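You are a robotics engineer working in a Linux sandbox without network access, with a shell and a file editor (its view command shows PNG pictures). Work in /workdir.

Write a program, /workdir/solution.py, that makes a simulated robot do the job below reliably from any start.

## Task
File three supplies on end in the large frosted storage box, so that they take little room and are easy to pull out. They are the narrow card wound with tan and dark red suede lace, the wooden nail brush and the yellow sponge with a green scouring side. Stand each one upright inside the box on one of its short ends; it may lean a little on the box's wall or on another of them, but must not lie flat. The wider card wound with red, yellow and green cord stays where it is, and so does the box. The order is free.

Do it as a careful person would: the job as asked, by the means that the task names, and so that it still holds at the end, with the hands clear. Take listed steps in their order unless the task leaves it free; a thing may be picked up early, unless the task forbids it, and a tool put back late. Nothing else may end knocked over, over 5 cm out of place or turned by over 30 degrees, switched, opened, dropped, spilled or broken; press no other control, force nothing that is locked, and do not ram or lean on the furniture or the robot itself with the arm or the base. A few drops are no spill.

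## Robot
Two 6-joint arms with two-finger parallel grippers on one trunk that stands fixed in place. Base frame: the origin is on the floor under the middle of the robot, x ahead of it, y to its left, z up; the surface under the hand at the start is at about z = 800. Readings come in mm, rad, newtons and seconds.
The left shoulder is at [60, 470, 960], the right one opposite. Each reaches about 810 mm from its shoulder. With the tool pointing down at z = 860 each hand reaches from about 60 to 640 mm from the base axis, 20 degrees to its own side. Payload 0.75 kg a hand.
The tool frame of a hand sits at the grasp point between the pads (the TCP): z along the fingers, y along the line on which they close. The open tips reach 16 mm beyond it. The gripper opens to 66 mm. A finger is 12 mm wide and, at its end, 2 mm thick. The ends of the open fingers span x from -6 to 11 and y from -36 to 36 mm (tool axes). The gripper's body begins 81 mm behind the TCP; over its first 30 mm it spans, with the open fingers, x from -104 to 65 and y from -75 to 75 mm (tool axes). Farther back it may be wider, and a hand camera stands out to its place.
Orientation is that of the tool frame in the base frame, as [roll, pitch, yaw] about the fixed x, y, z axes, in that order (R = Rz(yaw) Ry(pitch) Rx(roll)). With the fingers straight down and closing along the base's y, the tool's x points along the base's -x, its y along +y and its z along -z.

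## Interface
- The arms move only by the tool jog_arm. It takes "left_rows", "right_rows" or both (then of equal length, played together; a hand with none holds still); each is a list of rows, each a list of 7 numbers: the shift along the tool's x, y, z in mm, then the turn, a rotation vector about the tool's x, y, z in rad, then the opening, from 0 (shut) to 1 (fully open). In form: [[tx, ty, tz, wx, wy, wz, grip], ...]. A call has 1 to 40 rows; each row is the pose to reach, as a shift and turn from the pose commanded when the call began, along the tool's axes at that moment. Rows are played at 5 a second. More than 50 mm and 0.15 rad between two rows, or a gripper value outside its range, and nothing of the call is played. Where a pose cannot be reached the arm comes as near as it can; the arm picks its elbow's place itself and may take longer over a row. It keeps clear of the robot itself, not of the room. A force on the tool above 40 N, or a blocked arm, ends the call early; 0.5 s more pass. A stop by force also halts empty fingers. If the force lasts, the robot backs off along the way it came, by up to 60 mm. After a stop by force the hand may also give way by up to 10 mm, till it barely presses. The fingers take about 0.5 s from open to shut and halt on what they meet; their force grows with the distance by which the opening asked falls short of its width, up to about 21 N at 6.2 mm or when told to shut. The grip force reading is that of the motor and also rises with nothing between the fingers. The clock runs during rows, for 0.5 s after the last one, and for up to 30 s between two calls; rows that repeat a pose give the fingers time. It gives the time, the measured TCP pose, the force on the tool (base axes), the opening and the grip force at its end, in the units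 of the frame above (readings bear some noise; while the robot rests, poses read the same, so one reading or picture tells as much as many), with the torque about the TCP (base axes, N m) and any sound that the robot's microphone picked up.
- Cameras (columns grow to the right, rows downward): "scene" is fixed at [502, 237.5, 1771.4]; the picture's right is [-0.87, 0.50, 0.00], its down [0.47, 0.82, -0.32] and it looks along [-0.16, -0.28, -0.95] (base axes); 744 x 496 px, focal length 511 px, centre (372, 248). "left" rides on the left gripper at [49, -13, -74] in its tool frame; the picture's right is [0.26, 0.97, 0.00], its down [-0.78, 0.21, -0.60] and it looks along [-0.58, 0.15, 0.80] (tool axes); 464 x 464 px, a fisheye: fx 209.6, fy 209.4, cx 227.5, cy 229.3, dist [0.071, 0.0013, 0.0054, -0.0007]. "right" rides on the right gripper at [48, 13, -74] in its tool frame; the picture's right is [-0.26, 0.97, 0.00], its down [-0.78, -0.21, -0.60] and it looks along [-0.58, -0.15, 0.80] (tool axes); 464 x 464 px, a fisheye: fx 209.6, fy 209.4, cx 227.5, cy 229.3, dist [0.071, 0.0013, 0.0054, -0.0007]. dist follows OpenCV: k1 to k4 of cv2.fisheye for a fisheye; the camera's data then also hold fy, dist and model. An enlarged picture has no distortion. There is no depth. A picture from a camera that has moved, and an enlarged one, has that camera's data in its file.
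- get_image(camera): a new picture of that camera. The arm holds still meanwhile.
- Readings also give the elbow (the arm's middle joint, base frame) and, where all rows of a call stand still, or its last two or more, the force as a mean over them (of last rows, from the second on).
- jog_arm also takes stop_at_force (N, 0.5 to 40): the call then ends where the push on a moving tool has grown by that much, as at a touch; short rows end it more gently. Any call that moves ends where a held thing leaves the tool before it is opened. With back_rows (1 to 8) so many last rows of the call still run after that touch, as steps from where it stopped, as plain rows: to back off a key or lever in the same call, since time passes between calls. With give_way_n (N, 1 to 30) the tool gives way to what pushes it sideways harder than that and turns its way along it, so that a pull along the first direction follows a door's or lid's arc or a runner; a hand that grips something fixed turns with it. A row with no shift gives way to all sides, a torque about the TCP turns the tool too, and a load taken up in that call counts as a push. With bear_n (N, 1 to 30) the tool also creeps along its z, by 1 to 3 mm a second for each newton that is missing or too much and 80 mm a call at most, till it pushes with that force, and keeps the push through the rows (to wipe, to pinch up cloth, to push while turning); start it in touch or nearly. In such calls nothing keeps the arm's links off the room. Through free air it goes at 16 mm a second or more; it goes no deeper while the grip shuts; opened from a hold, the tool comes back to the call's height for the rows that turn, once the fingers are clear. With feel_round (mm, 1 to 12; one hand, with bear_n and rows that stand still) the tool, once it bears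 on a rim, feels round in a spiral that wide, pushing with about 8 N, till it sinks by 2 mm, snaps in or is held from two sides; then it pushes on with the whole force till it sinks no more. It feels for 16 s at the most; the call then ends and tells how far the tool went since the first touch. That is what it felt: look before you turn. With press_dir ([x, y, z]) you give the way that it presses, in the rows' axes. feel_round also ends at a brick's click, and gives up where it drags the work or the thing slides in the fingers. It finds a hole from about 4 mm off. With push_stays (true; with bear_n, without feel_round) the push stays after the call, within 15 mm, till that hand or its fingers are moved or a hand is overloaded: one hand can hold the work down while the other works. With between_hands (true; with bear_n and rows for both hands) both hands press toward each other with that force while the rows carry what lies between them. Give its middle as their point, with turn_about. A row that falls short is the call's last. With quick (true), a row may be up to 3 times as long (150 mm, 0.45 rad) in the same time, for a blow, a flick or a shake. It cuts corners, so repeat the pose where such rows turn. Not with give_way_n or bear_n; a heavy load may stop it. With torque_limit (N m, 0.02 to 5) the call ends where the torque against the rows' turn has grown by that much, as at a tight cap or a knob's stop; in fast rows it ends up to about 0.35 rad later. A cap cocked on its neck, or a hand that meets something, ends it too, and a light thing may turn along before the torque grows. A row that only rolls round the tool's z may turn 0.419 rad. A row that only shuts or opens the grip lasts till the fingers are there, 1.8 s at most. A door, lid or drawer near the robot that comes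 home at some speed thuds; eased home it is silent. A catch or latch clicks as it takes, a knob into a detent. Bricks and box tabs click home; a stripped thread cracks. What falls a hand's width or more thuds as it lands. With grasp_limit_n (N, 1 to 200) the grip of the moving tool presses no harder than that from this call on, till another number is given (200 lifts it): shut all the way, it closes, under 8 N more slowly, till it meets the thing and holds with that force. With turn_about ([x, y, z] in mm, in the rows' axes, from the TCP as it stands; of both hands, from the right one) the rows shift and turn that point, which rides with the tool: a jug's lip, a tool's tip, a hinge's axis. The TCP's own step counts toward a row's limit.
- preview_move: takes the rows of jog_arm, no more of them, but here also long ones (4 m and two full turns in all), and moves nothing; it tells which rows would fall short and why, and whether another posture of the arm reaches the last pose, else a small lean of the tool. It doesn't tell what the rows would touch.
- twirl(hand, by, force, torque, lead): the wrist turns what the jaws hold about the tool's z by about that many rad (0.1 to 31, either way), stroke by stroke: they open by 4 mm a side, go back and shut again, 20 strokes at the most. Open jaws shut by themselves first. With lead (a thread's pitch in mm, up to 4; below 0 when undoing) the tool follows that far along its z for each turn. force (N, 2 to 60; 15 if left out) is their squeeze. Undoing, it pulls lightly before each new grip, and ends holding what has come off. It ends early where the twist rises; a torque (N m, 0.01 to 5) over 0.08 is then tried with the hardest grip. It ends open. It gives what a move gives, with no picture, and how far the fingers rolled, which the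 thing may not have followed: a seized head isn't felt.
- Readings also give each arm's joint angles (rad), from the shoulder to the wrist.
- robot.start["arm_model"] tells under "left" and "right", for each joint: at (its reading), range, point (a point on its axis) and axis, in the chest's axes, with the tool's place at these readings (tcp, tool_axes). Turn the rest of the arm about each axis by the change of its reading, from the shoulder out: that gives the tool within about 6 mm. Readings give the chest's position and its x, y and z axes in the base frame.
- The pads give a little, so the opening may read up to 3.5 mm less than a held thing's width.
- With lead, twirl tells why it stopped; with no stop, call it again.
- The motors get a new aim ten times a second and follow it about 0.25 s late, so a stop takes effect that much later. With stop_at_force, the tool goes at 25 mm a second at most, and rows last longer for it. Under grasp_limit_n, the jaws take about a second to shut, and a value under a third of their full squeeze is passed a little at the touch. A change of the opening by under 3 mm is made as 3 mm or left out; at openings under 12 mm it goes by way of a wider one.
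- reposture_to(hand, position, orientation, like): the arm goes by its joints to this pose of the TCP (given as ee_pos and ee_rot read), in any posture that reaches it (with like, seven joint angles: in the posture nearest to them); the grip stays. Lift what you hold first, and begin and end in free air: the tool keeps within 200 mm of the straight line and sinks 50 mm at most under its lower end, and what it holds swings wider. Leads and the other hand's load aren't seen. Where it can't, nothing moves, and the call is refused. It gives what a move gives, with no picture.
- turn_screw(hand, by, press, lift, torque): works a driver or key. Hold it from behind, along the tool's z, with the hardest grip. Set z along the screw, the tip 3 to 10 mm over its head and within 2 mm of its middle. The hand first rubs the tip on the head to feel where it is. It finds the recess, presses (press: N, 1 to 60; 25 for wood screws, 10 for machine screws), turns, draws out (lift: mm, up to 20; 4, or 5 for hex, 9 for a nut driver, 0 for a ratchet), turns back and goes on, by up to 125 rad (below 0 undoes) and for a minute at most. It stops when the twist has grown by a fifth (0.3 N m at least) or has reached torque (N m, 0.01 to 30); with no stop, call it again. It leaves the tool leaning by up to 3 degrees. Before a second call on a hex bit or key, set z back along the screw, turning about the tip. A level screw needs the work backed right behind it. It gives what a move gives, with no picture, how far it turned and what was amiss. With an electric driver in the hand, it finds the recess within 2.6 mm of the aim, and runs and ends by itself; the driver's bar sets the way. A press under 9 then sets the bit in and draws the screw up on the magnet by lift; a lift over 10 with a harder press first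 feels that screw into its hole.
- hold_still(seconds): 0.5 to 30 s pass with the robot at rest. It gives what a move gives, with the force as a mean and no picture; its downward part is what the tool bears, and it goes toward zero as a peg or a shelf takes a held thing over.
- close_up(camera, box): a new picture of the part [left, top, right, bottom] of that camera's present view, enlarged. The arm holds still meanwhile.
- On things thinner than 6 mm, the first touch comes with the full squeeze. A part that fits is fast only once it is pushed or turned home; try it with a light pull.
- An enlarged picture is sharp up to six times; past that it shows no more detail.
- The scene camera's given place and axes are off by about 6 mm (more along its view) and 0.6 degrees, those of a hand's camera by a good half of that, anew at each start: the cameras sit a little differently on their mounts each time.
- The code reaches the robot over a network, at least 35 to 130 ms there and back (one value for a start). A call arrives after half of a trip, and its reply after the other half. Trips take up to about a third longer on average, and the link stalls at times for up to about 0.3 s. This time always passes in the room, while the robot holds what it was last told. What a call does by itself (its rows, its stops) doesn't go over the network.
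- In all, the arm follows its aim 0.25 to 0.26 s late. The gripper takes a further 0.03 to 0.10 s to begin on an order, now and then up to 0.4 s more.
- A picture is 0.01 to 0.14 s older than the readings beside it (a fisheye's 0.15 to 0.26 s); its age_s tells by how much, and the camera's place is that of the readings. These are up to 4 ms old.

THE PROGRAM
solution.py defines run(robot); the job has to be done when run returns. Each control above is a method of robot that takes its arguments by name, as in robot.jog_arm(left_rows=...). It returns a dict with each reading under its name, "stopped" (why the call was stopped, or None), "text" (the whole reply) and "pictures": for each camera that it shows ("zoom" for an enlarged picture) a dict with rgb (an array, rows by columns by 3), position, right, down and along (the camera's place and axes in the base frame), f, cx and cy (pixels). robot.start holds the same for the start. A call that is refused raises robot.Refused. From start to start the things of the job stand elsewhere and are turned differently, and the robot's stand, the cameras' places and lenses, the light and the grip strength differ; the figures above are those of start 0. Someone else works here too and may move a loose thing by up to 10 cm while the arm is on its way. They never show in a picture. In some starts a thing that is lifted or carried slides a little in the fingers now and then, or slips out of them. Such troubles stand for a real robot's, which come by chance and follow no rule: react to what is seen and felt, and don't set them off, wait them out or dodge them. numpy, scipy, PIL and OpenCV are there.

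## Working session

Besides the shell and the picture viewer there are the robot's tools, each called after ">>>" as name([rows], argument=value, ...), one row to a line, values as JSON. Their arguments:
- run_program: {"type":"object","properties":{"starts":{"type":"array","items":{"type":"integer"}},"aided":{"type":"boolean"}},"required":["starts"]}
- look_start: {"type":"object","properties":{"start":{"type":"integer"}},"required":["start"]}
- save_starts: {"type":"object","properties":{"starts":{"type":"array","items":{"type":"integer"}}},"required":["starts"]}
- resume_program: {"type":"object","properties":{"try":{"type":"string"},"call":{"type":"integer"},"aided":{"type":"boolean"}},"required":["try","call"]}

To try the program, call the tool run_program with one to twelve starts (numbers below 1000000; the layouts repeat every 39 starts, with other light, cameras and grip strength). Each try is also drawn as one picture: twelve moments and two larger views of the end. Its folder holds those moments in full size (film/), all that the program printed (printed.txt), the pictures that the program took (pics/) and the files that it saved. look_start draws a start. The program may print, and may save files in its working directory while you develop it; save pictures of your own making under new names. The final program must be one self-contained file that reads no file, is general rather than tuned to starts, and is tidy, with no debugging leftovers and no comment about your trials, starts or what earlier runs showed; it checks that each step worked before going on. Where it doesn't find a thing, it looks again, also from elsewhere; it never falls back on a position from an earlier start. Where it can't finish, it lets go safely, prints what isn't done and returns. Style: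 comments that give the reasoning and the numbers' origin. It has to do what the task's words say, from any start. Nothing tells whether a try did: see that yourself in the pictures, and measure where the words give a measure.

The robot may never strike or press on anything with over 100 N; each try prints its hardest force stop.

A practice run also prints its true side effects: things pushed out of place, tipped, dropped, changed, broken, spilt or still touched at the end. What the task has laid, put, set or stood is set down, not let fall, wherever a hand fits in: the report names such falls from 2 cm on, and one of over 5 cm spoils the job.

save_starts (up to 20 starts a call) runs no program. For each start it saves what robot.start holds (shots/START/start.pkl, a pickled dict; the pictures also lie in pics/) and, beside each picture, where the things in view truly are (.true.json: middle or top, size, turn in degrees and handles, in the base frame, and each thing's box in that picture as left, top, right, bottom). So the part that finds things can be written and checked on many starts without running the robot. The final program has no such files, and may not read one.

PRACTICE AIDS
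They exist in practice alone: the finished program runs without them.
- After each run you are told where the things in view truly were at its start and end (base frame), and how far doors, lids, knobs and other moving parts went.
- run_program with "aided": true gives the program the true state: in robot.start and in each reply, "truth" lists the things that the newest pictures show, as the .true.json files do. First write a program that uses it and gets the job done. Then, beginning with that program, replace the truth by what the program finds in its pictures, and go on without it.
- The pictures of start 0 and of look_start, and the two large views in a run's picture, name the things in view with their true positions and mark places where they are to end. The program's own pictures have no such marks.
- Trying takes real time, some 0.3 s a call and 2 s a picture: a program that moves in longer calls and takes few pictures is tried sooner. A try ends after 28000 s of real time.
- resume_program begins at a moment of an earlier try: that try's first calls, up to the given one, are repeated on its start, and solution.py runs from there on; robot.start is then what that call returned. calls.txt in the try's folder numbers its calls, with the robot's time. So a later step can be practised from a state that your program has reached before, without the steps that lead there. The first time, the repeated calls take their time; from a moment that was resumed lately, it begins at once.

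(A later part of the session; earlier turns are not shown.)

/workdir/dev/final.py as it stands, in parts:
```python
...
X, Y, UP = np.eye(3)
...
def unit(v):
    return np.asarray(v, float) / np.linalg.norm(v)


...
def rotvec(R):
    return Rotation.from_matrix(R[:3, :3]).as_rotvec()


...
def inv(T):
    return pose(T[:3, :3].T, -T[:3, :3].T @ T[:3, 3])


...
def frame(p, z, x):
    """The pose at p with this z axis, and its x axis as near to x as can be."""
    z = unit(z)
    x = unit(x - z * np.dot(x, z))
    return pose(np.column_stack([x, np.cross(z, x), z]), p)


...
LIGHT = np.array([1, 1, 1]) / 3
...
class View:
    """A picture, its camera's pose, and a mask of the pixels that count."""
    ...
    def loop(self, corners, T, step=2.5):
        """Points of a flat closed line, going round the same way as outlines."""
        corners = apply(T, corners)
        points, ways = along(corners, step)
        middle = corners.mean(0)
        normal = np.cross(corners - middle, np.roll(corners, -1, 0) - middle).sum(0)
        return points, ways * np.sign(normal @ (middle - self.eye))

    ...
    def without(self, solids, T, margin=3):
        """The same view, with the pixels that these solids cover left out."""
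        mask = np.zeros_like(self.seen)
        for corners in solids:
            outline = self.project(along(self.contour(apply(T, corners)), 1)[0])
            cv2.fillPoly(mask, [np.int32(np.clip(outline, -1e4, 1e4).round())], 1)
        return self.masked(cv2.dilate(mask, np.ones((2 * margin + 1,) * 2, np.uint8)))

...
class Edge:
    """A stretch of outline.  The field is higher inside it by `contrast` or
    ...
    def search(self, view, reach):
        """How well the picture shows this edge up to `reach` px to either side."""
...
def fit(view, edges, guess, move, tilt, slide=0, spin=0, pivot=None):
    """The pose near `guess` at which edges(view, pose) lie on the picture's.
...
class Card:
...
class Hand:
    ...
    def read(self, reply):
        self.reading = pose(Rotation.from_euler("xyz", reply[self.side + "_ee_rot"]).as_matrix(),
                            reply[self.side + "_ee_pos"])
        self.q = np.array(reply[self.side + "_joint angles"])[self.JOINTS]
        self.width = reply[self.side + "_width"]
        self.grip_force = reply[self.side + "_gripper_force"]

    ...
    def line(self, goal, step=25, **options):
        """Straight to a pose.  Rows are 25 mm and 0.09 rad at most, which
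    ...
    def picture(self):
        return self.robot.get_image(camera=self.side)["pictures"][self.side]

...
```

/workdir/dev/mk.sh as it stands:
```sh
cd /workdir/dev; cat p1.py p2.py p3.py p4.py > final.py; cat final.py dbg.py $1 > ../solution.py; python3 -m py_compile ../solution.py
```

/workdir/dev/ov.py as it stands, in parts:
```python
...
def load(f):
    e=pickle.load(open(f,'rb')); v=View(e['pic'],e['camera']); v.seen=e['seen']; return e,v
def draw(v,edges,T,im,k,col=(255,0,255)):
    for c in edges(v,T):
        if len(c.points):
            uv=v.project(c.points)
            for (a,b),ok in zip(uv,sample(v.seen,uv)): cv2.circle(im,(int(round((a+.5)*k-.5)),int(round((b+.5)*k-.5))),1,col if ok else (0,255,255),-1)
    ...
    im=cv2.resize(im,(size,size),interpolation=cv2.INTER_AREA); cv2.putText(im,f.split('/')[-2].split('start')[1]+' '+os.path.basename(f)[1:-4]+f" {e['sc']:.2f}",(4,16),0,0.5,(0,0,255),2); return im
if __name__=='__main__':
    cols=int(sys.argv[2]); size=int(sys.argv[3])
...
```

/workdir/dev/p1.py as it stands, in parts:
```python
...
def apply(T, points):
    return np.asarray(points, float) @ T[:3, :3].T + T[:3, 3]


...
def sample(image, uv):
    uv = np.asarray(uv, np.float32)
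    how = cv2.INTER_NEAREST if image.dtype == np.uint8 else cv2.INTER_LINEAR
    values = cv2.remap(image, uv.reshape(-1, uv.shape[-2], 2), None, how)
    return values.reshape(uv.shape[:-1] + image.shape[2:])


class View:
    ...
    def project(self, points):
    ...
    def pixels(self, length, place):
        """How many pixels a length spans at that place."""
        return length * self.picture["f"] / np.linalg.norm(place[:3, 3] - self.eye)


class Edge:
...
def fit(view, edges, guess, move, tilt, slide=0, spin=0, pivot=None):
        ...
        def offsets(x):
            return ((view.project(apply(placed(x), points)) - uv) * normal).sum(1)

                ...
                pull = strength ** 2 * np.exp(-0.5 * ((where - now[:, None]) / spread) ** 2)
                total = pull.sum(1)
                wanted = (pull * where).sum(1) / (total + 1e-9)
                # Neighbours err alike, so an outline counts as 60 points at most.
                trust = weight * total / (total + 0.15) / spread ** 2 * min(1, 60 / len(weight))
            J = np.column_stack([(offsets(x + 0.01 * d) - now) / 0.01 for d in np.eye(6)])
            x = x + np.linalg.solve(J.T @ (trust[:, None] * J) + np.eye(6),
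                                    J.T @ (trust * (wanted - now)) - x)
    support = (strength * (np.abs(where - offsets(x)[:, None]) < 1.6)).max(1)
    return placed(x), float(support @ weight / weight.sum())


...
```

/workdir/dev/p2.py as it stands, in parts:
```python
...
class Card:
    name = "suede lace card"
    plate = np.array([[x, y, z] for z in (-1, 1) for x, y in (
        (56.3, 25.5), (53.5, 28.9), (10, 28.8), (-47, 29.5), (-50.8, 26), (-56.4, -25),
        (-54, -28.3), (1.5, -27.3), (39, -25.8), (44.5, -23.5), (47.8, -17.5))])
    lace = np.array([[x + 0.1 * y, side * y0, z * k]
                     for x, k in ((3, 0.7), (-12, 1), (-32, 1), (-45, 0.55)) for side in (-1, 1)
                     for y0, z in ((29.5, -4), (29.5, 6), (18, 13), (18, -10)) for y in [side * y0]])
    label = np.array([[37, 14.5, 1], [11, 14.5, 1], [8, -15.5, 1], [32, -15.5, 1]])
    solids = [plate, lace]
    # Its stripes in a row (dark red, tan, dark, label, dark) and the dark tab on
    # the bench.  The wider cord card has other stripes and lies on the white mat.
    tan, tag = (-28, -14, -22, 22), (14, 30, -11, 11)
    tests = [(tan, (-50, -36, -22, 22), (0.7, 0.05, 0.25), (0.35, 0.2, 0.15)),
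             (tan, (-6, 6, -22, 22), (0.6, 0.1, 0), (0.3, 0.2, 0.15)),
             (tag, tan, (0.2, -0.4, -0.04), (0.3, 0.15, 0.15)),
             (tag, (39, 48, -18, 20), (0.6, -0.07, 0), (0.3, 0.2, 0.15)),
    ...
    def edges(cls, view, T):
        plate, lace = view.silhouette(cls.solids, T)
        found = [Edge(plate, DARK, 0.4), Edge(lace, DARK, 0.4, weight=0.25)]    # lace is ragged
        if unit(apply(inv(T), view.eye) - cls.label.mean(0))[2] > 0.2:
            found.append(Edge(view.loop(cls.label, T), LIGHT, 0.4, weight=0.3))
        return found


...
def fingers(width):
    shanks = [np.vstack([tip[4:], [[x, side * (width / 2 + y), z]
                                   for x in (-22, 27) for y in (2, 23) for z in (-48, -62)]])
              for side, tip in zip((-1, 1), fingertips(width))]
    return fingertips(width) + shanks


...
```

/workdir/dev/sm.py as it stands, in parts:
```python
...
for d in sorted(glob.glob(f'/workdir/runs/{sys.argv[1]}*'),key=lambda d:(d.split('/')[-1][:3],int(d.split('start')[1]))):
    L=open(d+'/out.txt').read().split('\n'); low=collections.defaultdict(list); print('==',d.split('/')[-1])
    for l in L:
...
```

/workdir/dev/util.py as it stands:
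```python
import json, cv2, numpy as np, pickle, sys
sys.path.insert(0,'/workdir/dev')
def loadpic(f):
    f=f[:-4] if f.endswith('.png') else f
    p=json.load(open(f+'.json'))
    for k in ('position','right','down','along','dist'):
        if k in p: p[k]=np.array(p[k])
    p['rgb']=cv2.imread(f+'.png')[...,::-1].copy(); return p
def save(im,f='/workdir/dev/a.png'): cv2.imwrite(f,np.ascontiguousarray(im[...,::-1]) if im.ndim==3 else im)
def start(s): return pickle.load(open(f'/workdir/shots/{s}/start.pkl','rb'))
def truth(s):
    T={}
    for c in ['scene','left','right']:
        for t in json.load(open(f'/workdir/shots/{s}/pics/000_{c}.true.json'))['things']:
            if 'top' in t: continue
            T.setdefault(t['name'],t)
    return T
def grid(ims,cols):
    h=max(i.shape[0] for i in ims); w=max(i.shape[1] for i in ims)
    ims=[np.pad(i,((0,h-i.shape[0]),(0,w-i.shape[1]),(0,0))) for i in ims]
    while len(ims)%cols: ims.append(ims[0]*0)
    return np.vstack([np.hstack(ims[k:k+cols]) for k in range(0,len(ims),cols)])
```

View /workdir/dev/a.png

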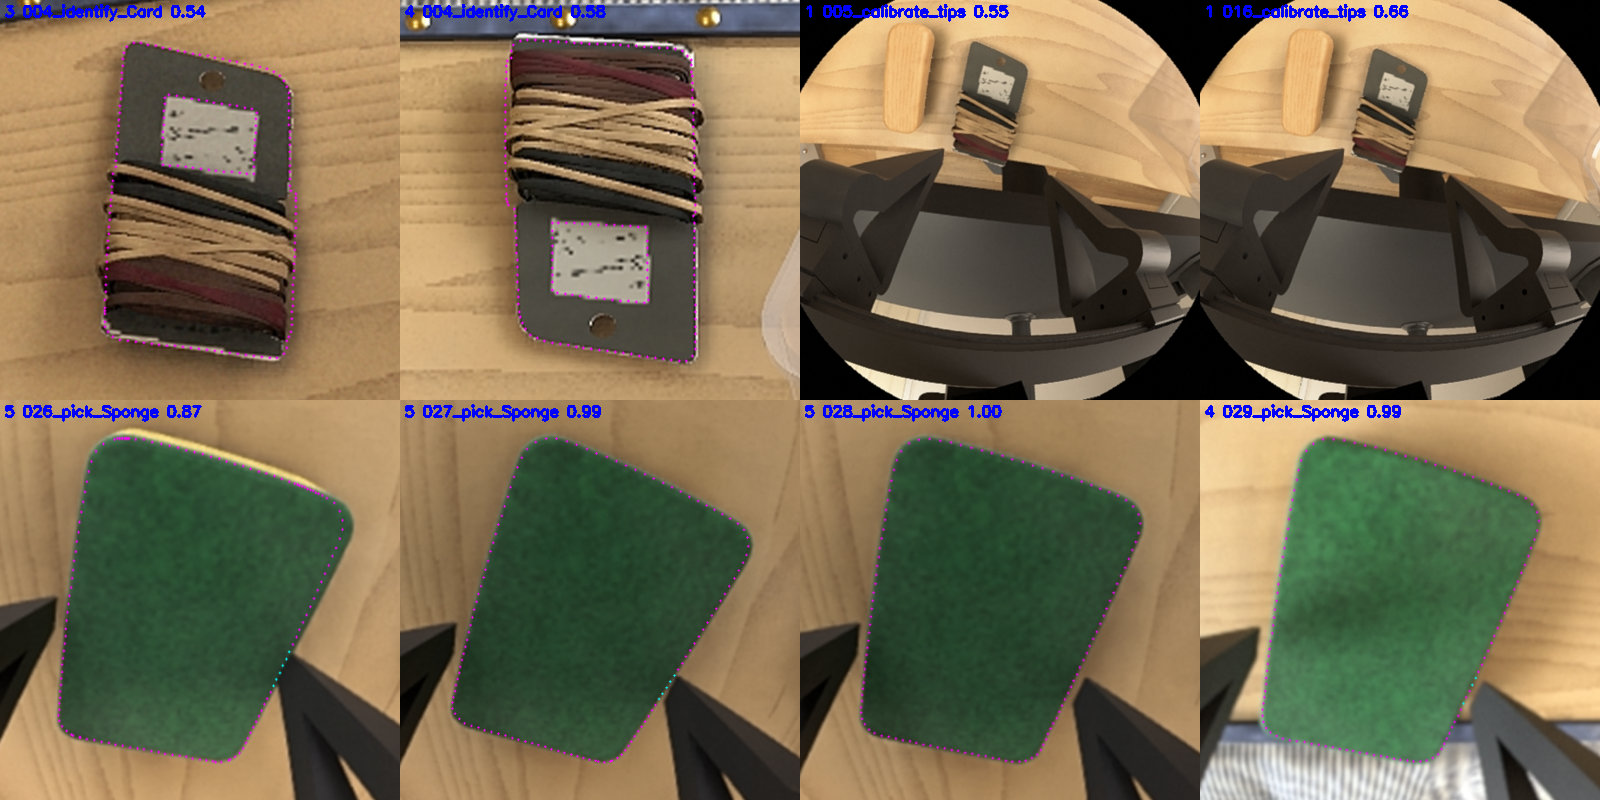

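```bash
cd /workdir/dev; cat > t21.py <<'E'
from ov import *
for d in sorted(glob.glob('/workdir/runs/01[578]*')):
    print(d[-10:])
    for f in sorted(glob.glob(d+'/v*_pick_*.pkl')):
        e,v=load(f); S=globals()[e['who']]
        if S is Brush or e['args'][0]==3: continue
        H=e['hands']['left'][0]
        T,sc=fit(v,S.edges,e['T'],6,5,pivot=H[:3,3])
        r=[r for r in S.rests if abs(((e['T']@inv(r.pose))[2,2])-1)<0.02][0]
        n=(T@inv(r.pose))[:3,2]; tilt=np.degrees(np.cross(UP,n))[:2]
        print('  ',f[-19:-4].split('/')[-1],e['args'][0],f"{e['sc']:.2f} {sc:.2f}",'tilt',tilt.round(1),'shift',(e['T'][:3,3]-e['guess'][:3,3]).round(1),'at',H[:3,3].round(),'toolx',H[:2,0].round(1))
E
python3 t21.py | grep -v "^$" | awk '/018_start1/{c=1} {if(!(c&&/Card 4/&&n++>0&&n<7))print}' | cut -c1-140 | head -70
```

```text
015_start0
   v011_pick_Card 8 0.76 0.77 tilt [ 2.8 -3.2] shift [6.1 6.9 5.3] at [371.  63. 897.] toolx [-0.3  0.9]
   v012_pick_Card 4 0.76 0.75 tilt [-1.   0.6] shift [ 0.1 -0.3  0.3] at [373.  68. 839.] toolx [-0.3  0.9]
   022_pick_Sponge 8 1.00 1.00 tilt [ 0.8 -0.1] shift [-0.1  8.   4.3] at [454. 290. 908.] toolx [-0.3 -1. ]
   023_pick_Sponge 4 1.00 1.00 tilt [0.3 0.9] shift [ 1.1 -1.3  1.2] at [453. 296. 852.] toolx [-0.3 -1. ]
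   024_pick_Sponge 4 1.00 1.00 tilt [0.3 0.8] shift [-0.2  0.2  0.1] at [456. 297. 854.] toolx [-0.3 -1. ]
17_start13
   v006_pick_Card 8 0.83 0.84 tilt [0.1 2.9] shift [-1.1 -5.7  3.9] at [409. 136. 898.] toolx [-1.  -0.3]
   v007_pick_Card 4 0.79 0.80 tilt [-0.4 -0.6] shift [-0.6  1.  -0.8] at [410. 129. 845.] toolx [-1.  -0.3]
   018_pick_Sponge 8 1.00 1.00 tilt [-1.6 -3. ] shift [ 4.8 -2.5 -0.7] at [506. 313. 916.] toolx [-1.   0.2]
   019_pick_Sponge 4 0.96 1.00 tilt [-3.8 -1.7] shift [-1.4  1.9 -0.1] at [508. 312. 853.] toolx [-1.   0.2]
   020_pick_Sponge 4 0.98 1.00 tilt [-3.7 -1.9] shift [0.4 0.1 0.2] at [509. 312. 856.] toolx [-1.   0.2]
   024_pick_Sponge 8 1.00 1.00 tilt [-1.6 -2.9] shift [ 4.6 -2.4 -0.7] at [507. 311. 916.] toolx [-1.   0.2]
   025_pick_Sponge 4 0.98 1.00 tilt [-3.3 -1.8] shift [-1.5  1.8  0.2] at [507. 311. 851.] toolx [-1.   0.2]
   026_pick_Sponge 4 0.99 1.00 tilt [-3.4 -2. ] shift [-0.   0.2 -0. ] at [507. 312. 854.] toolx [-1.   0.2]
018_start1
   v006_pick_Card 8 0.77 0.78 tilt [-0.5 -3.6] shift [ 1.6 10.2 -9.8] at [273. 139. 906.] toolx [ 1.  -0.1]
   v007_pick_Card 4 0.73 0.74 tilt [-0.2  0.4] shift [2.  1.2 0.6] at [272. 150. 833.] toolx [ 1.  -0.1]
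   v017_pick_Card 8 0.77 0.77 tilt [-1. -1.] shift [-0.4  8.9 -5.1] at [274. 135. 906.] toolx [ 1.  -0.1]
   v018_pick_Card 4 0.75 0.75 tilt [-0.2  0.2] shift [1.3 1.4 0.7] at [274. 146. 840.] toolx [ 1.  -0.1]
   030_pick_Sponge 8 1.00 1.00 tilt [-0.4 -0.3] shift [ -0.2  18.4 -11.8] at [390. 382. 924.] toolx [-0.7 -0.7]
   031_pick_Sponge 4 1.00 1.00 tilt [-1.2  0.8] shift [1.5 0.5 1.7] at [389. 401. 850.] toolx [-0.7 -0.7]
   032_pick_Sponge 4 1.00 1.00 tilt [-1.2  0.9] shift [-0.3  0.   0.1] at [390. 401. 851.] toolx [-0.7 -0.7]
018_start2
   v006_pick_Card 8 0.79 0.79 tilt [1.9 0.3] shift [17.1  7.4 -4.7] at [370. 168. 905.] toolx [-1.  -0.2]
   v007_pick_Card 4 0.75 0.76 tilt [-0.4  0.4] shift [-0.2  1.3  0.1] at [386. 176. 841.] toolx [-1.  -0.3]
   018_pick_Sponge 8 1.00 1.00 tilt [-2.   0.4] shift [15.2  8.1 -9.2] at [376. 376. 921.] toolx [-0.9  0.4]
   019_pick_Sponge 4 0.99 0.99 tilt [-2.3  0.4] shift [0.3 1.4 1. ] at [392. 385. 848.] toolx [-0.9  0.4]
018_start3
   v016_pick_Card 8 0.76 0.78 tilt [-4.4 -0.2] shift [-3.8 -3.9 -0.2] at [417. 117. 904.] toolx [ 1.  -0.2]
   v017_pick_Card 4 0.68 0.68 tilt [0.2 0.1] shift [ 1.8 -0.2  0.4] at [412. 122. 843.] toolx [ 1.  -0.2]
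   028_pick_Sponge 8 1.00 1.00 tilt [-1.5 -0.2] shift [ 9.1  2.9 -2.4] at [400. 349. 916.] toolx [-1.  0.]
   029_pick_Sponge 4 1.00 1.00 tilt [-0.4 -0.7] shift [0.6 0.  0.9] at [407. 353. 851.] toolx [-1. -0.]
018_start4
   v015_pick_Card 8 0.71 0.72 tilt [2.2 3.4] shift [ 6.9 10.9 -5.2] at [411.  52. 903.] toolx [-1. -0.]
   v016_pick_Card 4 0.66 0.66 tilt [-0.9 -0.1] shift [-0.9  2.2  0.3] at [425.  57. 841.] toolx [-1. -0.]
   027_pick_Sponge 8 0.97 1.00 tilt [-4.  -0.6] shift [ 16.1   9.7 -12.3] at [408. 180. 924.] toolx [-1.   0.3]
   028_pick_Sponge 4 0.99 1.00 tilt [-4.1 -1.8] shift [-2.6  3.1  1.2] at [423. 190. 849.] toolx [-1.   0.3]
   029_pick_Sponge 4 0.99 0.99 tilt [-4.2 -2. ] shift [0.7 0.3 0.3] at [421. 193. 852.] toolx [-1.   0.3]
   036_pick_Sponge 8 0.75 0.75 tilt [-3. -1.] shift [13.3  7.2 -5.2] at [402. 188. 952.] toolx [-0.8  0.6]
   037_pick_Sponge 4 0.72 0.72 tilt [-4.2 -1.3] shift [-0.7  3.6 -3.6] at [414. 195. 889.] toolx [-0.8  0.6]
   038_pick_Sponge 4 0.70 0.70 tilt [-4.6 -1.4] shift [-0.1 -0.1 -0.4] at [412. 198. 882.] toolx [-0.8  0.6]
018_start5
   v006_pick_Card 8 0.81 0.81 tilt [-1.1  3.2] shift [-10.7   5.1   1. ] at [429. 191. 905.] toolx [-0.9  0.4]
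   v007_pick_Card 4 0.76 0.80 tilt [-3.  -0.4] shift [0.5 3.6 1.4] at [425. 197. 842.] toolx [-0.9  0.4]
   v008_pick_Card 4 0.78 0.78 tilt [-3.  -0.5] shift [ 0.4 -0.2  0.3] at [427. 200. 844.] toolx [-0.9  0.4]
   v012_pick_Card 8 0.81 0.80 tilt [-1.1 -0.1] shift [-4.7  3.8  0.3] at [429. 190. 902.] toolx [-0.9  0.5]
   v013_pick_Card 4 0.78 0.79 tilt [-3.1 -0.5] shift [0.3 4.1 0.8] at [424. 193. 841.] toolx [-0.9  0.5]
   v014_pick_Card 4 0.78 0.79 tilt [-2.8 -0.4] shift [-0.1  0.   0.7] at [424. 199. 844.] toolx [-0.9  0.5]
   025_pick_Sponge 8 1.00 1.00 tilt [-1.6 -1.8] shift [ -6.9   6.3 -18.7] at [466. 394. 929.] toolx [-0.2 -1. ]
   026_pick_Sponge 4 0.87 0.87 tilt [-3.1 -1.8] shift [-0.3  8.1  2.9] at [452. 401. 847.] toolx [-0.2 -1. ]
   027_pick_Sponge 4 0.99 0.99 tilt [-4.2 -3.5] shift [-1.9  0.4  1.7] at [452. 409. 851.] toolx [-0.2 -1. ]
   028_pick_Sponge 4 1.00 1.00 tilt [-4.  -3.4] shift [ 0.5 -0.   0.7] at [451. 410. 852.] toolx [-0.3 -1. ]
   035_pick_Sponge 8 0.83 0.91 tilt [-7.8 -2.7] shift [-5.2 -0.2 -6.9] at [462. 396. 954.] toolx [-0.5 -0.9]
   036_pick_Sponge 4 0.83 0.85 tilt [-6.7 -3.7] shift [-2.5  6.8 -2.9] at [455. 397. 890.] toolx [-0.5 -0.9]
   037_pick_Sponge 4 0.90 0.89 tilt [-5.2 -5.3] shift [ 1.5  2.3 -0.2] at [451. 403. 886.] toolx [-0.5 -0.9]
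018_start6
   v006_pick_Card 8 0.79 0.79 tilt [-2.  -1.3] shift [3.5 5.9 0.5] at [396.  30. 903.] toolx [ 0.9 -0.3]
   v007_pick_Card 4 0.71 0.71 tilt [-0.2  0.4] shift [ 0.4 -0.4  0.3] at [398.  40. 845.] toolx [ 0.9 -0.3]
   018_pick_Sponge 8 1.00 1.00 tilt [-1.4  1.1] shift [ 2.7 12.3 -8.9] at [483. 180. 922.] toolx [-0.9  0.5]
   019_pick_Sponge 4 1.00 1.00 tilt [-0.7  0.6] shift [ 0.5 -0.2  0.7] at [488. 191. 852.] toolx [-0.9  0.5]
```

```bash
cd /workdir/dev; cat > ../solution.py <<'E'
def run(robot):
    s = robot.start
    print(s['text'][:1500])
    for k in range(3):
        r = robot.jog_arm(left_rows=[[0,0,0,0,0,0,0]]*4); print(r['left_width'], r['left_gripper_force'], r['left_ee_pos'], r['stopped'])
    robot.get_image(camera='left')
E
```

```text
(no output)
```

>>> resume_program(try="018_start5", call=26, aided=true)

```text
start 5: the program ran to its end; ended at 59 s after 4 calls; force stops 0; side effects: none; picture: runs/019_start5/film.png
truly, at the start (base frame, mm): suede lace card middle [409.0, 207.0, 812.0], turned 60.0 degrees; frosted storage box top [394.0, -80.0, 803.0], turned 110.0 degrees; nail brush middle [317.0, 397.0, 817.0], turned 92.0 degrees; sponge middle [448.0, 397.0, 816.0]; frosted storage box middle [394.0, -80.0, 852.0], turned 110.0 degrees; copper ring middle [622.0, 545.0, 807.0], turned -90.0 degrees; polishing cloth middle [668.0, 110.0, 813.0], its own corners [[730.0, 95.0, 811.0], [712.0, 156.0, 815.0], [599.0, 143.0, 811.0], [621.0, 61.0, 811.0]], 46% lying open; ring dish middle [640.0, 550.0, 808.0], turned -90.0 degrees; rouge cloth middle [674.0, 115.0, 813.0], its own corners [[739.0, 102.0, 813.0], [720.0, 156.0, 813.0], [611.0, 127.0, 814.0], [625.0, 72.0, 813.0]], 100% lying open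; gold ring middle [656.0, 536.0, 807.0], turned -90.0 degrees; silver ring middle [648.0, 568.0, 807.0], turned -90.0 degrees
truly, at the end (base frame, mm): suede lace card middle [407.0, 206.0, 812.0], turned 58.0 degrees; frosted storage box top [394.0, -80.0, 803.0], turned 110.0 degrees; nail brush middle [317.0, 397.0, 817.0], turned 92.0 degrees; sponge middle [448.0, 397.0, 816.0]; polishing cloth middle [668.0, 110.0, 813.0], its own corners [[730.0, 95.0, 811.0], [712.0, 156.0, 815.0], [599.0, 143.0, 811.0], [621.0, 61.0, 811.0]], 46% lying open; rouge cloth middle [674.0, 115.0, 813.0], its own corners [[739.0, 102.0, 813.0], [720.0, 156.0, 813.0], [611.0, 127.0, 814.0], [625.0, 72.0, 813.0]], 100% lying open; frosted storage box middle [394.0, -80.0, 852.0], turned 110.0 degrees; gold chain spool middle [774.0, 199.0, 834.0], turned -90.0 degrees; silver chain spool middle [781.0, 118.0, 829.0], turned -90.0 degrees; clear cord bag middle [751.0, -2.0, 822.0]; leather cord card middle [780.0, 15.0, 817.0], turned -90.0 degrees; copper ring middle [622.0, 545.0, 807.0], turned -90.0 degrees; gold ring middle [656.0, 536.0, 807.0], turned -90.0 degrees; ring dish middle [640.0, 550.0, 808.0], turned -90.0 degrees; hammer middle [625.0, -500.0, 816.0], turned -90.0 degrees; silver ring middle [648.0, 568.0, 807.0], turned -90.0 degrees
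truly, parts that move: coil winder crank turns from 0 (shut) to 360 (open) degrees: 0 at the start, 0 to 0 on the way, 0 at the end
time: 54.9
left_ee_pos: [424.5, 201.1, 863.8]
left_ee_rot: [-3.026, -0.028, 2.655]
left_force: [1.1, -1.7, 1.9]
left_moment: [0.28, 0.31, -0.07]
left_width: 41.3
left_gripper_force: 0.0
left_joint angles: [0.585, 0.473, 0.0, 1.576, 0.131, 1.114, 0.038]
left_elbow: [218.1, 365.0, 1200.1]
right_ee_pos: [286.9, -641.8, 1068.9]
right_ee_rot: [3.108, 0.059, 2.543]
right_force: [1.9, -3.3, 3.8]
right_moment: [0.26, 0.16, -0.01]
right_width: 65.9
right_gripper_force: 0.0
right_joint angles: [-0.674, -0.283, 0.0, 1.843, 0.038, 1.527, -0.079]
right_elbow: [39.0, -452.9, 1264.9]
left joints allow a turn about the tool's z of: [2.967, -2.967]
chest position: [0.0, 0.1, 959.9]
chest axes: [[1.0, 0.0, 0.0], [0.0, 1.0, 0.0], [0.0, 0.0, 1.0]]
stopped in row 6 (left hand): the held thing left the tool; the commanded pose is now the measured one
20.5 0.1 [424.5, 201.4, 863.7] None
0.0 1.5 [424.9, 201.5, 863.7] None
0.0 1.7 [425.0, 201.5, 863.7] None
```

```bash
cd /workdir/dev; python3 - <<'E'
s=open('p1.py').read()
s=s.replace('''    support = (strength * (np.abs(where - offsets(x)[:, None]) < 1.6)).max(1)
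''','''    tolerance = max(1.6, view.pixels(TOL, guess))    # the shapes are true to 1.5 mm
    support = (strength * (np.abs(where - offsets(x)[:, None]) < tolerance)).max(1)
''')
open('p1.py','w').write(s)
E
sh mk.sh; cat > t22.py <<'E'
from ov import *
import ov
res={}
for f in sorted(glob.glob('/workdir/runs/01[578]*/v*_identify_*.pkl')):
    e,v=load(f); S=globals()[e['who']]; out=[]
    for tol in (0.1,1.5,2.0):
        ov.TOL=tol; out.append(fit(v,S.edges,e['T'],1,0.3)[1])
    res.setdefault(e['who'],[]).append(out)
for k,r in res.items(): print(k); print(np.array(sorted(r)).T.round(2))
E
python3 -c "
import numpy as np; np.set_printoptions(linewidth=250); exec(open('t22.py').read())"
```

```text
Card
[[0.19 0.24 0.25 0.25 0.26 0.28 0.29 0.29 0.31 0.33 0.37 0.38 0.38 0.39 0.39 0.39 0.41 0.46 0.47 0.58 0.58 0.6  0.6  0.72 0.73 0.73 0.74 0.74 0.74 0.75 0.75 0.76]
 [0.23 0.27 0.29 0.28 0.27 0.32 0.41 0.3  0.35 0.35 0.42 0.45 0.46 0.44 0.42 0.47 0.47 0.49 0.54 0.62 0.62 0.69 0.7  0.79 0.77 0.78 0.77 0.74 0.8  0.82 0.82 0.81]
 [0.3  0.31 0.31 0.32 0.27 0.33 0.45 0.31 0.39 0.38 0.46 0.48 0.54 0.46 0.44 0.54 0.49 0.49 0.59 0.63 0.64 0.78 0.78 0.82 0.78 0.8  0.8  0.74 0.82 0.87 0.86 0.82]]
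Sponge
[[0.16 0.16 0.22 0.26 0.35 0.38 0.83 0.86 0.91 0.92 0.92 0.93 0.93 0.93 0.94 0.94 1.  ]
 [0.16 0.17 0.22 0.27 0.36 0.4  0.86 0.92 0.94 0.93 0.95 0.95 0.94 0.95 0.95 0.95 1.  ]
 [0.16 0.17 0.23 0.27 0.37 0.41 0.91 0.93 0.96 0.94 0.95 0.96 0.94 0.96 0.96 0.96 1.  ]]
Brush
[[0.16 0.66 0.69 0.76 0.8  0.8  0.86 0.94 0.94]
 [0.19 0.68 0.71 0.92 0.87 0.84 0.87 0.94 0.94]
 [0.2  0.69 0.73 0.94 0.87 0.86 0.89 0.95 0.94]]
```

```bash
cd /workdir/dev; python3 - <<'E'
s=open('p1.py').read()
s=s.replace('''    tolerance = max(1.6, view.pixels(TOL, guess))    # the shapes are true to 1.5 mm
    support = (strength * (np.abs(where - offsets(x)[:, None]) < tolerance)).max(1)
''','''    support = (strength * (np.abs(where - offsets(x)[:, None]) < 1.6)).max(1)
''')
open('p1.py','w').write(s)
E
sh mk.sh; cat > t23.py <<'E'
from ov import *
k=5
def rect(files,z):
    acc=[]
    for f in files:
        e,v=load(f)
        if e['sc']<0.55: continue
        x,y=np.meshgrid(np.arange(-66,66,1/k),np.arange(38,-38,-1/k))
        im=sample(np.float32(v.picture['rgb']),v.project(apply(e['T'],np.stack([x,y,x*0+z],-1))))
        acc.append(im/im.mean()*110)
    im=np.uint8(np.clip(np.mean(acc,0),0,255)); print(len(acc))
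    P=lambda p:np.int32(np.c_[(p[:,0]+66)*k,(38-p[:,1])*k].round())
    for poly in (Card.plate[:11],Card.label): cv2.polylines(im,[P(poly)],True,(255,0,255),1)
    for x in range(-60,61,10): cv2.putText(im,str(x),((x+66)*k-8,12),0,0.35,(0,0,255)); cv2.line(im,((x+66)*k,14),((x+66)*k,22),(0,0,255))
    return im
g=lambda p:sorted(glob.glob('/workdir/runs/01[578]*/v*_'+p+'.pkl'))
save(grid([rect(g('identify_Card'),1),rect(g('pick_Card'),1),rect(g('identify_Card'),11),rect(g('inspect_Card'),0)],2))
E
python3 t23.py
```

```text
11
35
11
21
```

View /workdir/dev/a.png

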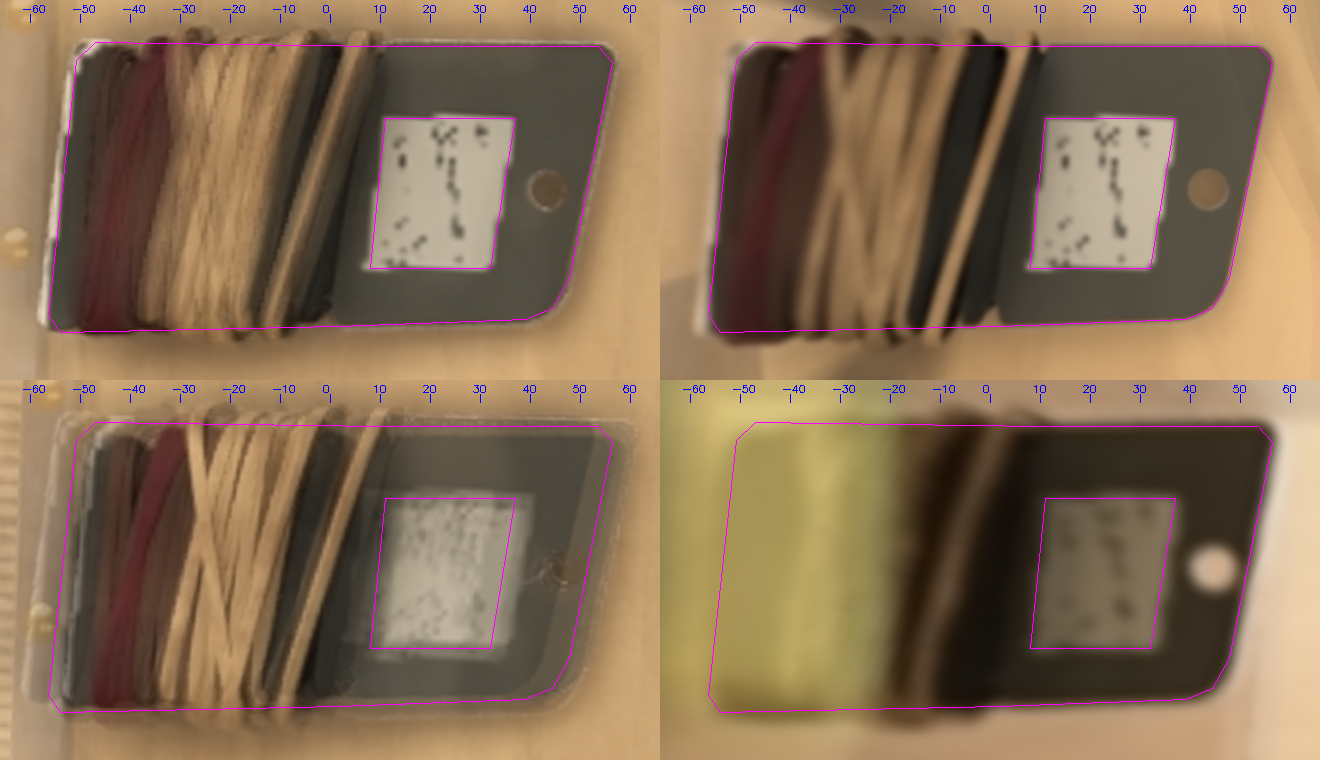

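```bash
cd /workdir/dev; python3 - <<'E'
s=open('p2.py').read()
s=s.replace('''        if unit(apply(inv(T), view.eye) - cls.label.mean(0))[2] > 0.2:
            found.append(Edge(view.loop(cls.label, T), LIGHT, 0.4, weight=0.3))
''','''        if abs(unit(apply(inv(T), view.eye) - cls.label.mean(0))[2]) > 0.2:    # both faces have one
            found.append(Edge(view.loop(cls.label, T), LIGHT, 0.4, weight=LW))
''')
s=s.replace("label = np.array([[37, 14.5, 1], [11, 14.5, 1], [8, -15.5, 1], [32, -15.5, 1]])","label = np.array([[37, 14.5, 0], [11, 14.5, 0], [7.7, -15.7, 0], [32.3, -15.7, 0]])")
open('p2.py','w').write(s)
E
sh mk.sh; cat > t22.py <<'E'
from ov import *
import ov
np.set_printoptions(linewidth=250)
for tag in ('identify','pick','hand_over'):
  res=[]
  for f in sorted(glob.glob(f'/workdir/runs/01[578]*/v*_{tag}_Card.pkl')):
    e,v=load(f); S=globals()[e['who']]; out=[]
    for w in (0.3,0.7,1.0):
        ov.LW=w; out.append(fit(v,S.edges,e['T'],3,1)[1])
    res.append(out)
  print(np.array(sorted(res)).T.round(2)[:,:30])
E
python3 t22.py
```

```text
[[0.2  0.21 0.22 0.25 0.26 0.27 0.28 0.29 0.3  0.31 0.33 0.34 0.35 0.38 0.38 0.39 0.39 0.39 0.46 0.59 0.59 0.73 0.74 0.74 0.74 0.74 0.74 0.75 0.75 0.77]
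 [0.18 0.19 0.19 0.22 0.22 0.24 0.26 0.24 0.27 0.31 0.28 0.28 0.3  0.35 0.31 0.36 0.35 0.36 0.45 0.62 0.62 0.75 0.76 0.76 0.76 0.76 0.76 0.78 0.77 0.79]
 [0.22 0.17 0.17 0.2  0.2  0.23 0.24 0.23 0.26 0.3  0.27 0.25 0.27 0.36 0.26 0.33 0.33 0.33 0.44 0.65 0.64 0.78 0.78 0.77 0.78 0.77 0.78 0.79 0.79 0.81]]
[[0.66 0.68 0.71 0.71 0.72 0.74 0.74 0.75 0.75 0.75 0.75 0.75 0.75 0.76 0.77 0.77 0.77 0.77 0.78 0.78 0.78 0.78 0.78 0.78 0.78 0.79 0.79 0.8  0.8  0.81]
 [0.68 0.7  0.73 0.72 0.74 0.76 0.75 0.75 0.76 0.76 0.76 0.77 0.75 0.75 0.79 0.77 0.78 0.79 0.79 0.8  0.76 0.8  0.8  0.8  0.79 0.81 0.81 0.81 0.8  0.81]
 [0.7  0.72 0.74 0.73 0.75 0.79 0.75 0.76 0.77 0.78 0.77 0.78 0.77 0.76 0.8  0.78 0.8  0.8  0.78 0.82 0.76 0.81 0.8  0.82 0.8  0.82 0.82 0.82 0.8  0.8 ]]
[[0.53 0.69 0.69 0.7  0.73 0.73 0.74 0.77 0.77 0.8  0.8  0.8  0.8  0.81 0.86 0.86 0.88 0.89 0.91 0.92 0.92 0.93 0.93 0.93 0.93 0.94 0.94 0.94 0.95 0.96]
 [0.54 0.71 0.72 0.71 0.75 0.75 0.76 0.78 0.78 0.81 0.8  0.82 0.8  0.82 0.84 0.85 0.87 0.89 0.9  0.91 0.92 0.93 0.92 0.93 0.92 0.93 0.95 0.93 0.95 0.96]
 [0.56 0.73 0.72 0.72 0.76 0.76 0.77 0.78 0.79 0.82 0.81 0.82 0.8  0.83 0.84 0.85 0.87 0.89 0.89 0.9  0.93 0.93 0.94 0.93 0.91 0.93 0.95 0.93 0.96 0.96]]
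```

```bash
cd /workdir/dev; sed -i 's/LIGHT, 0.4, weight=LW))/LIGHT, 0.4))/' p2.py; sh mk.sh; cat > t24.py <<'E'
from ov import *
import re
ims=[]
def items(pat):
  for d in sorted(glob.glob('/workdir/runs/'+pat)):
    L=open(d+'/out.txt').read().split('\n'); who=None
    for i,l in enumerate(L):
        m=re.search(r'hand_over (\w+)',l)
        if m: who=m[1]
        if 'handed ->' in l:
            a=[np.array(x.split(),float) for x in re.findall(r'\[([^\]]*)\]',l)]
            held=frame(a[0],a[2],a[1]); n=int(L[i+1].split()[0])
            for k in (n,n+1):
                f=glob.glob(f'{d}/v{k:03d}_stand*.pkl')[0]; e=pickle.load(open(f,'rb')); H,w,mount=e['hands']['right']
                yield d[-6:],globals()[who],held,View(e['pic'],mount).without(fingers(w),np.eye(4)),k-n
if __name__=='__main__':
  for d,S,held,v,k in items('018_start[1236]'):
    if k: continue
    T,sc=fit(v,S.edges,held,(3,0.5,3),(0.5,5,0.5),slide=10,spin=3,pivot=np.zeros(3))
    im=cv2.resize(v.picture['rgb'],None,fx=2,fy=2,interpolation=cv2.INTER_CUBIC); draw(v,S.edges,T,im,2); im=im[200:600,260:660].copy()
    cv2.putText(im,f"{d} {sc:.2f} {(T[:3,3]-held[:3,3]).round(1)} {np.degrees(rotvec(T@inv(held)))[1]:.1f}",(4,16),0,0.5,(0,0,255),2); ims.append(im)
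  save(grid([ims[j*3+i] for i in range(3) for j in range(4)],4))
E
python3 t24.py
```

```text
(no output)
```

View /workdir/dev/a.png

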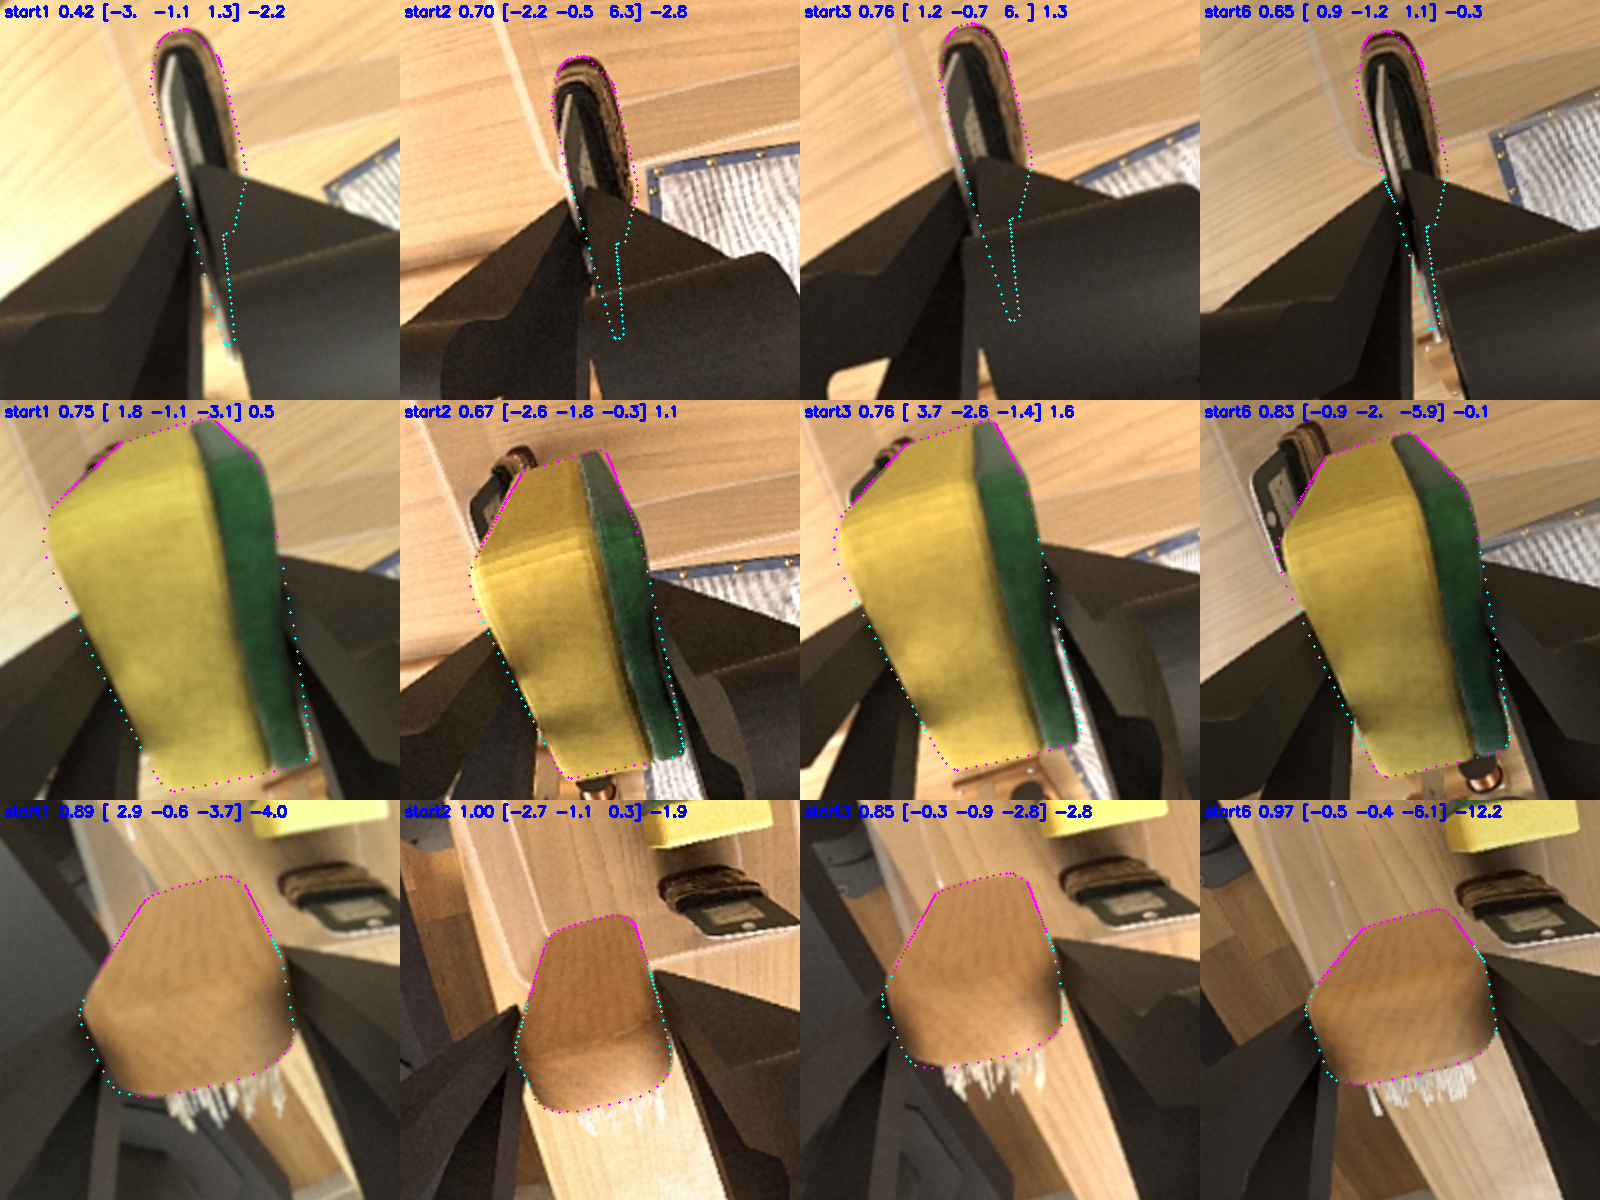

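```bash
cd /workdir/dev; cat > t25.py <<'E'
from t24 import *
for d,S,held,v,k in items('01[78]_start*'):
    T,sc=fit(v,S.edges,held,(3,0.5,3),(0.5,5,0.5),slide=10,spin=3,pivot=np.zeros(3))
    if k==0: print(d,S.__name__,end=' ')
    print(f"{sc:.2f} foot {(apply(T,(S.ends[0],0,0))-apply(held,(S.ends[0],0,0))).round(1)} rot {np.degrees(rotvec(T@inv(held)))[1]:.1f}",end=' | ' if k==0 else '\n')
E
python3 t25.py | sort -k2,2 -s; for d in ../runs/01[78]_*; do echo $d $(grep touch $d/out.txt | tail -1 | grep -o "N\[.*" | cut -d' ' -f1-3,6-7); done
```

```text
tart13 Brush 0.90 foot [-3.7 -1.5 -1.3] rot -2.0 | 0.99 foot [-3.6 -1.4 -1.2] rot -2.0
start1 Brush 0.89 foot [-0.4 -0.2 -3.8] rot -4.0 | 0.98 foot [-0.3 -0.1 -2.8] rot -3.6
start2 Brush 1.00 foot [-4.3 -1.7  0.2] rot -1.9 | 0.99 foot [-4.2 -1.3 -0.2] rot -2.1
start3 Brush 0.85 foot [-2.6 -1.5 -2.8] rot -2.8 | 0.85 foot [-2.6 -0.9 -4.1] rot -3.4
start4 Brush 0.97 foot [-4.5 -1.  -3.8] rot -4.6 | 0.97 foot [-4.5 -1.  -3.2] rot -4.4
start5 Brush 0.97 foot [-1.1 -1.5  0.2] rot -2.0 | 0.96 foot [-1.  -1.4 -0. ] rot -2.0
start6 Brush 0.97 foot [-10.5  -0.4  -6.9] rot -12.2 | 0.83 foot [-11.4  -0.4  -3.9] rot -12.8
tart13 Card 0.71 foot [-1.3 -1.8  5.3] rot -0.4 | 0.69 foot [-1.4 -1.7  5. ] rot -0.4
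start1 Card 0.42 foot [-5.1 -1.6  1.3] rot -2.2 | 0.49 foot [-11.   -2.2  -0.7] rot -6.1
start2 Card 0.70 foot [-4.9 -1.5  6.2] rot -2.8 | 0.76 foot [-3.2 -1.4  8.3] rot -1.5
start3 Card 0.76 foot [ 2.5 -1.6  6. ] rot 1.3 | 0.70 foot [ 2.4 -1.5  5.1] rot 1.1
start4 Card 0.47 foot [-0.4 -1.2  0.7] rot 0.1 | 0.50 foot [-0.5 -1.2  1.8] rot 0.2
start5 Card 0.66 foot [ 2.5 -1.4  5.5] rot 2.0 | 0.68 foot [ 2.4 -1.6  6. ] rot 1.7
start6 Card 0.65 foot [ 0.6 -1.9  1.1] rot -0.3 | 0.66 foot [ 0.6 -1.8  1. ] rot -0.5
tart13 Sponge 0.70 foot [ 7.4 -3.3 -2.1] rot 1.1 | 0.80 foot [ 6.8 -3.  -1.7] rot 0.3
start1 Sponge 0.75 foot [ 2.2 -2.4 -3.1] rot 0.5 | 0.77 foot [ 1.6 -2.  -2.4] rot -0.2
start2 Sponge 0.67 foot [-1.7 -3.5 -0.3] rot 1.1 | 0.81 foot [-1.6 -4.2 -1.4] rot 0.1
start3 Sponge 0.76 foot [ 5.1 -4.7 -1.5] rot 1.6 | 0.83 foot [ 4.4 -2.8 -1.3] rot 0.9
start4 Sponge 0.82 foot [-6.5  0.5  0.6] rot -1.7 | 0.76 foot [-7.2  1.2  1. ] rot -2.5
start5 Sponge 0.81 foot [-7.6 -2.   3.3] rot -3.7 | 0.81 foot [-8.  -1.7  3.3] rot -4.3
start6 Sponge 0.83 foot [-1.  -4.4 -5.9] rot -0.1 | 0.87 foot [-1.8 -3.9 -5.6] rot -0.8
../runs/017_start13 N[370,-250,851] y99 t85 F[408,-118,852] y-92
../runs/018_start1 N[272,-282,851] y67 t86 F[349,-173,852] y70
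../runs/018_start2 N[346,-323,851] y110 t85 F[365,-185,852] y-84
../runs/018_start3 N[301,-295,860] y119 t88 F[368,-167,852] y79
../runs/018_start4 N[233,-298,851] y-105 t88 F[319,-186,852] y-113
../runs/018_start5 N[406,-219,851] y116 t84 F[395,-82,852] y110
../runs/018_start6 N[385,-363,852] y76 t95 F[438,-237,852] y-99
```

```bash
cd /workdir/dev; tail -n 19 ../runs/018_start3/out.txt | cut -c1-150; for d in ../runs/01[78]_*; do echo $d $(grep -A1 "force': 3" $d/out.txt | sed -e 's/.*True \[.* \([-0-9.]*\) *\]/\1/' -e 's/.*False.*/NONE/' -e 's/ *touch C\[[-0-9]*,[-0-9]*,\([0-9]*\).*N\[[-0-9]*,[-0-9]*,\([0-9]*\).*S\[[-0-9]*,[-0-9]*,\([0-9]*\).*/(\1 \3 \2)/'); done
```

```text
   43 [130] hand_over Brush 0.95 [1.8 1.4 0.7] [-3.6 -0.   0.7] 
      settle 0 [-1.1  0.2  0.4]
      [134] right shut 36.2 13.5
   44 [137] hand_over Brush 1.00 [2.3 1.6 0.7] [ 1.2  0.2 -1.5] 
  handed ->  [-3.2  0.  39.9] axis [-0.02 -0.   -1.  ] [ 1.    0.   -0.02]
   45 [141] stand Box 0.74 [ 4.9 -4.5 -0.7] [-0.4 -0.7 -0.2] 
   46 [144] stand Box 0.88 [-2.5  4.7  1.1] [0.2 0.3 0.9] 
      settle 2 [ 0.6 -0.6 -1.5]
      [149] down {'stop_at_force': 3} True [-0.6  0.6 17.8]
      touch C[381,-317,858] y170 t83 N[307,-290,863] y87 t86 S[385,-260,851] top899 F[368,-167,852] y79 t0
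      [151] down {'stop_at_force': 3} True [-4.  -2.  16.2]
      touch C[381,-317,858] y170 t83 N[304,-293,862] y102 t87 S[385,-260,851] top899 F[368,-167,852] y79 t0
      [153] down {'stop_at_force': 3} True [-6.4 -3.2 14.4]
      touch C[381,-317,858] y170 t83 N[301,-295,860] y119 t88 S[385,-260,851] top899 F[368,-167,852] y79 t0
   47 [160] inspect Box 0.80 [-1.7  0.4 -0.5] [ 0.2  0.4 -0.5] C[381,-317,858] y170 t83 N[299,-293,851] y77 t90 S[385,-260,851] top899 F[368,-167,852]
   48 [160] inspect Card 0.94 [-0.1 -0.6 -0.9] [ 0.3  0.  -0.3] 
   49 [160] inspect Sponge 0.89 [-0.5 -1.2 -0.7] [ 1.2  0.2 -0. ] 
   50 [160] inspect Brush 0.95 [-10.   -1.6  -2. ] [-10.9   2.9  -7.6] 
END ['Card', 'Sponge', 'Brush']
../runs/017_start13 7.6 (861 816 817) -- 5.1 (858 850 817) -- 5.9 (857 851 851)
../runs/018_start1 7.8 (862 816 817) -- 3.2 (857 850 817) -- 5.2 (857 851 851)
../runs/018_start2 (861 816 817) 12.6 (860 816 817) 12.6 (860 816 817) -- 5.3 (858 850 817) -- 5.7 (858 851 851)
../runs/018_start3 7.5 (860 816 817) -- 2.4 (858 848 817) -- 17.8 (858 851 863) 16.2 (858 851 862) 14.4 (858 851 860)
../runs/018_start4 17.4 (860 816 817) 17.4 (860 816 817) 17.4 (860 816 817) -- 2.8 (857 848 817) -- 3.4 (857 851 851)
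../runs/018_start5 12.3 (862 816 817) 12.5 (862 816 817) (861 816 817) -- (857 851 817) -- 8.4 (857 851 851)
../runs/018_start6 (860 816 817) -- NONE (858 850 817) -- 3.3 (858 851 852)
```

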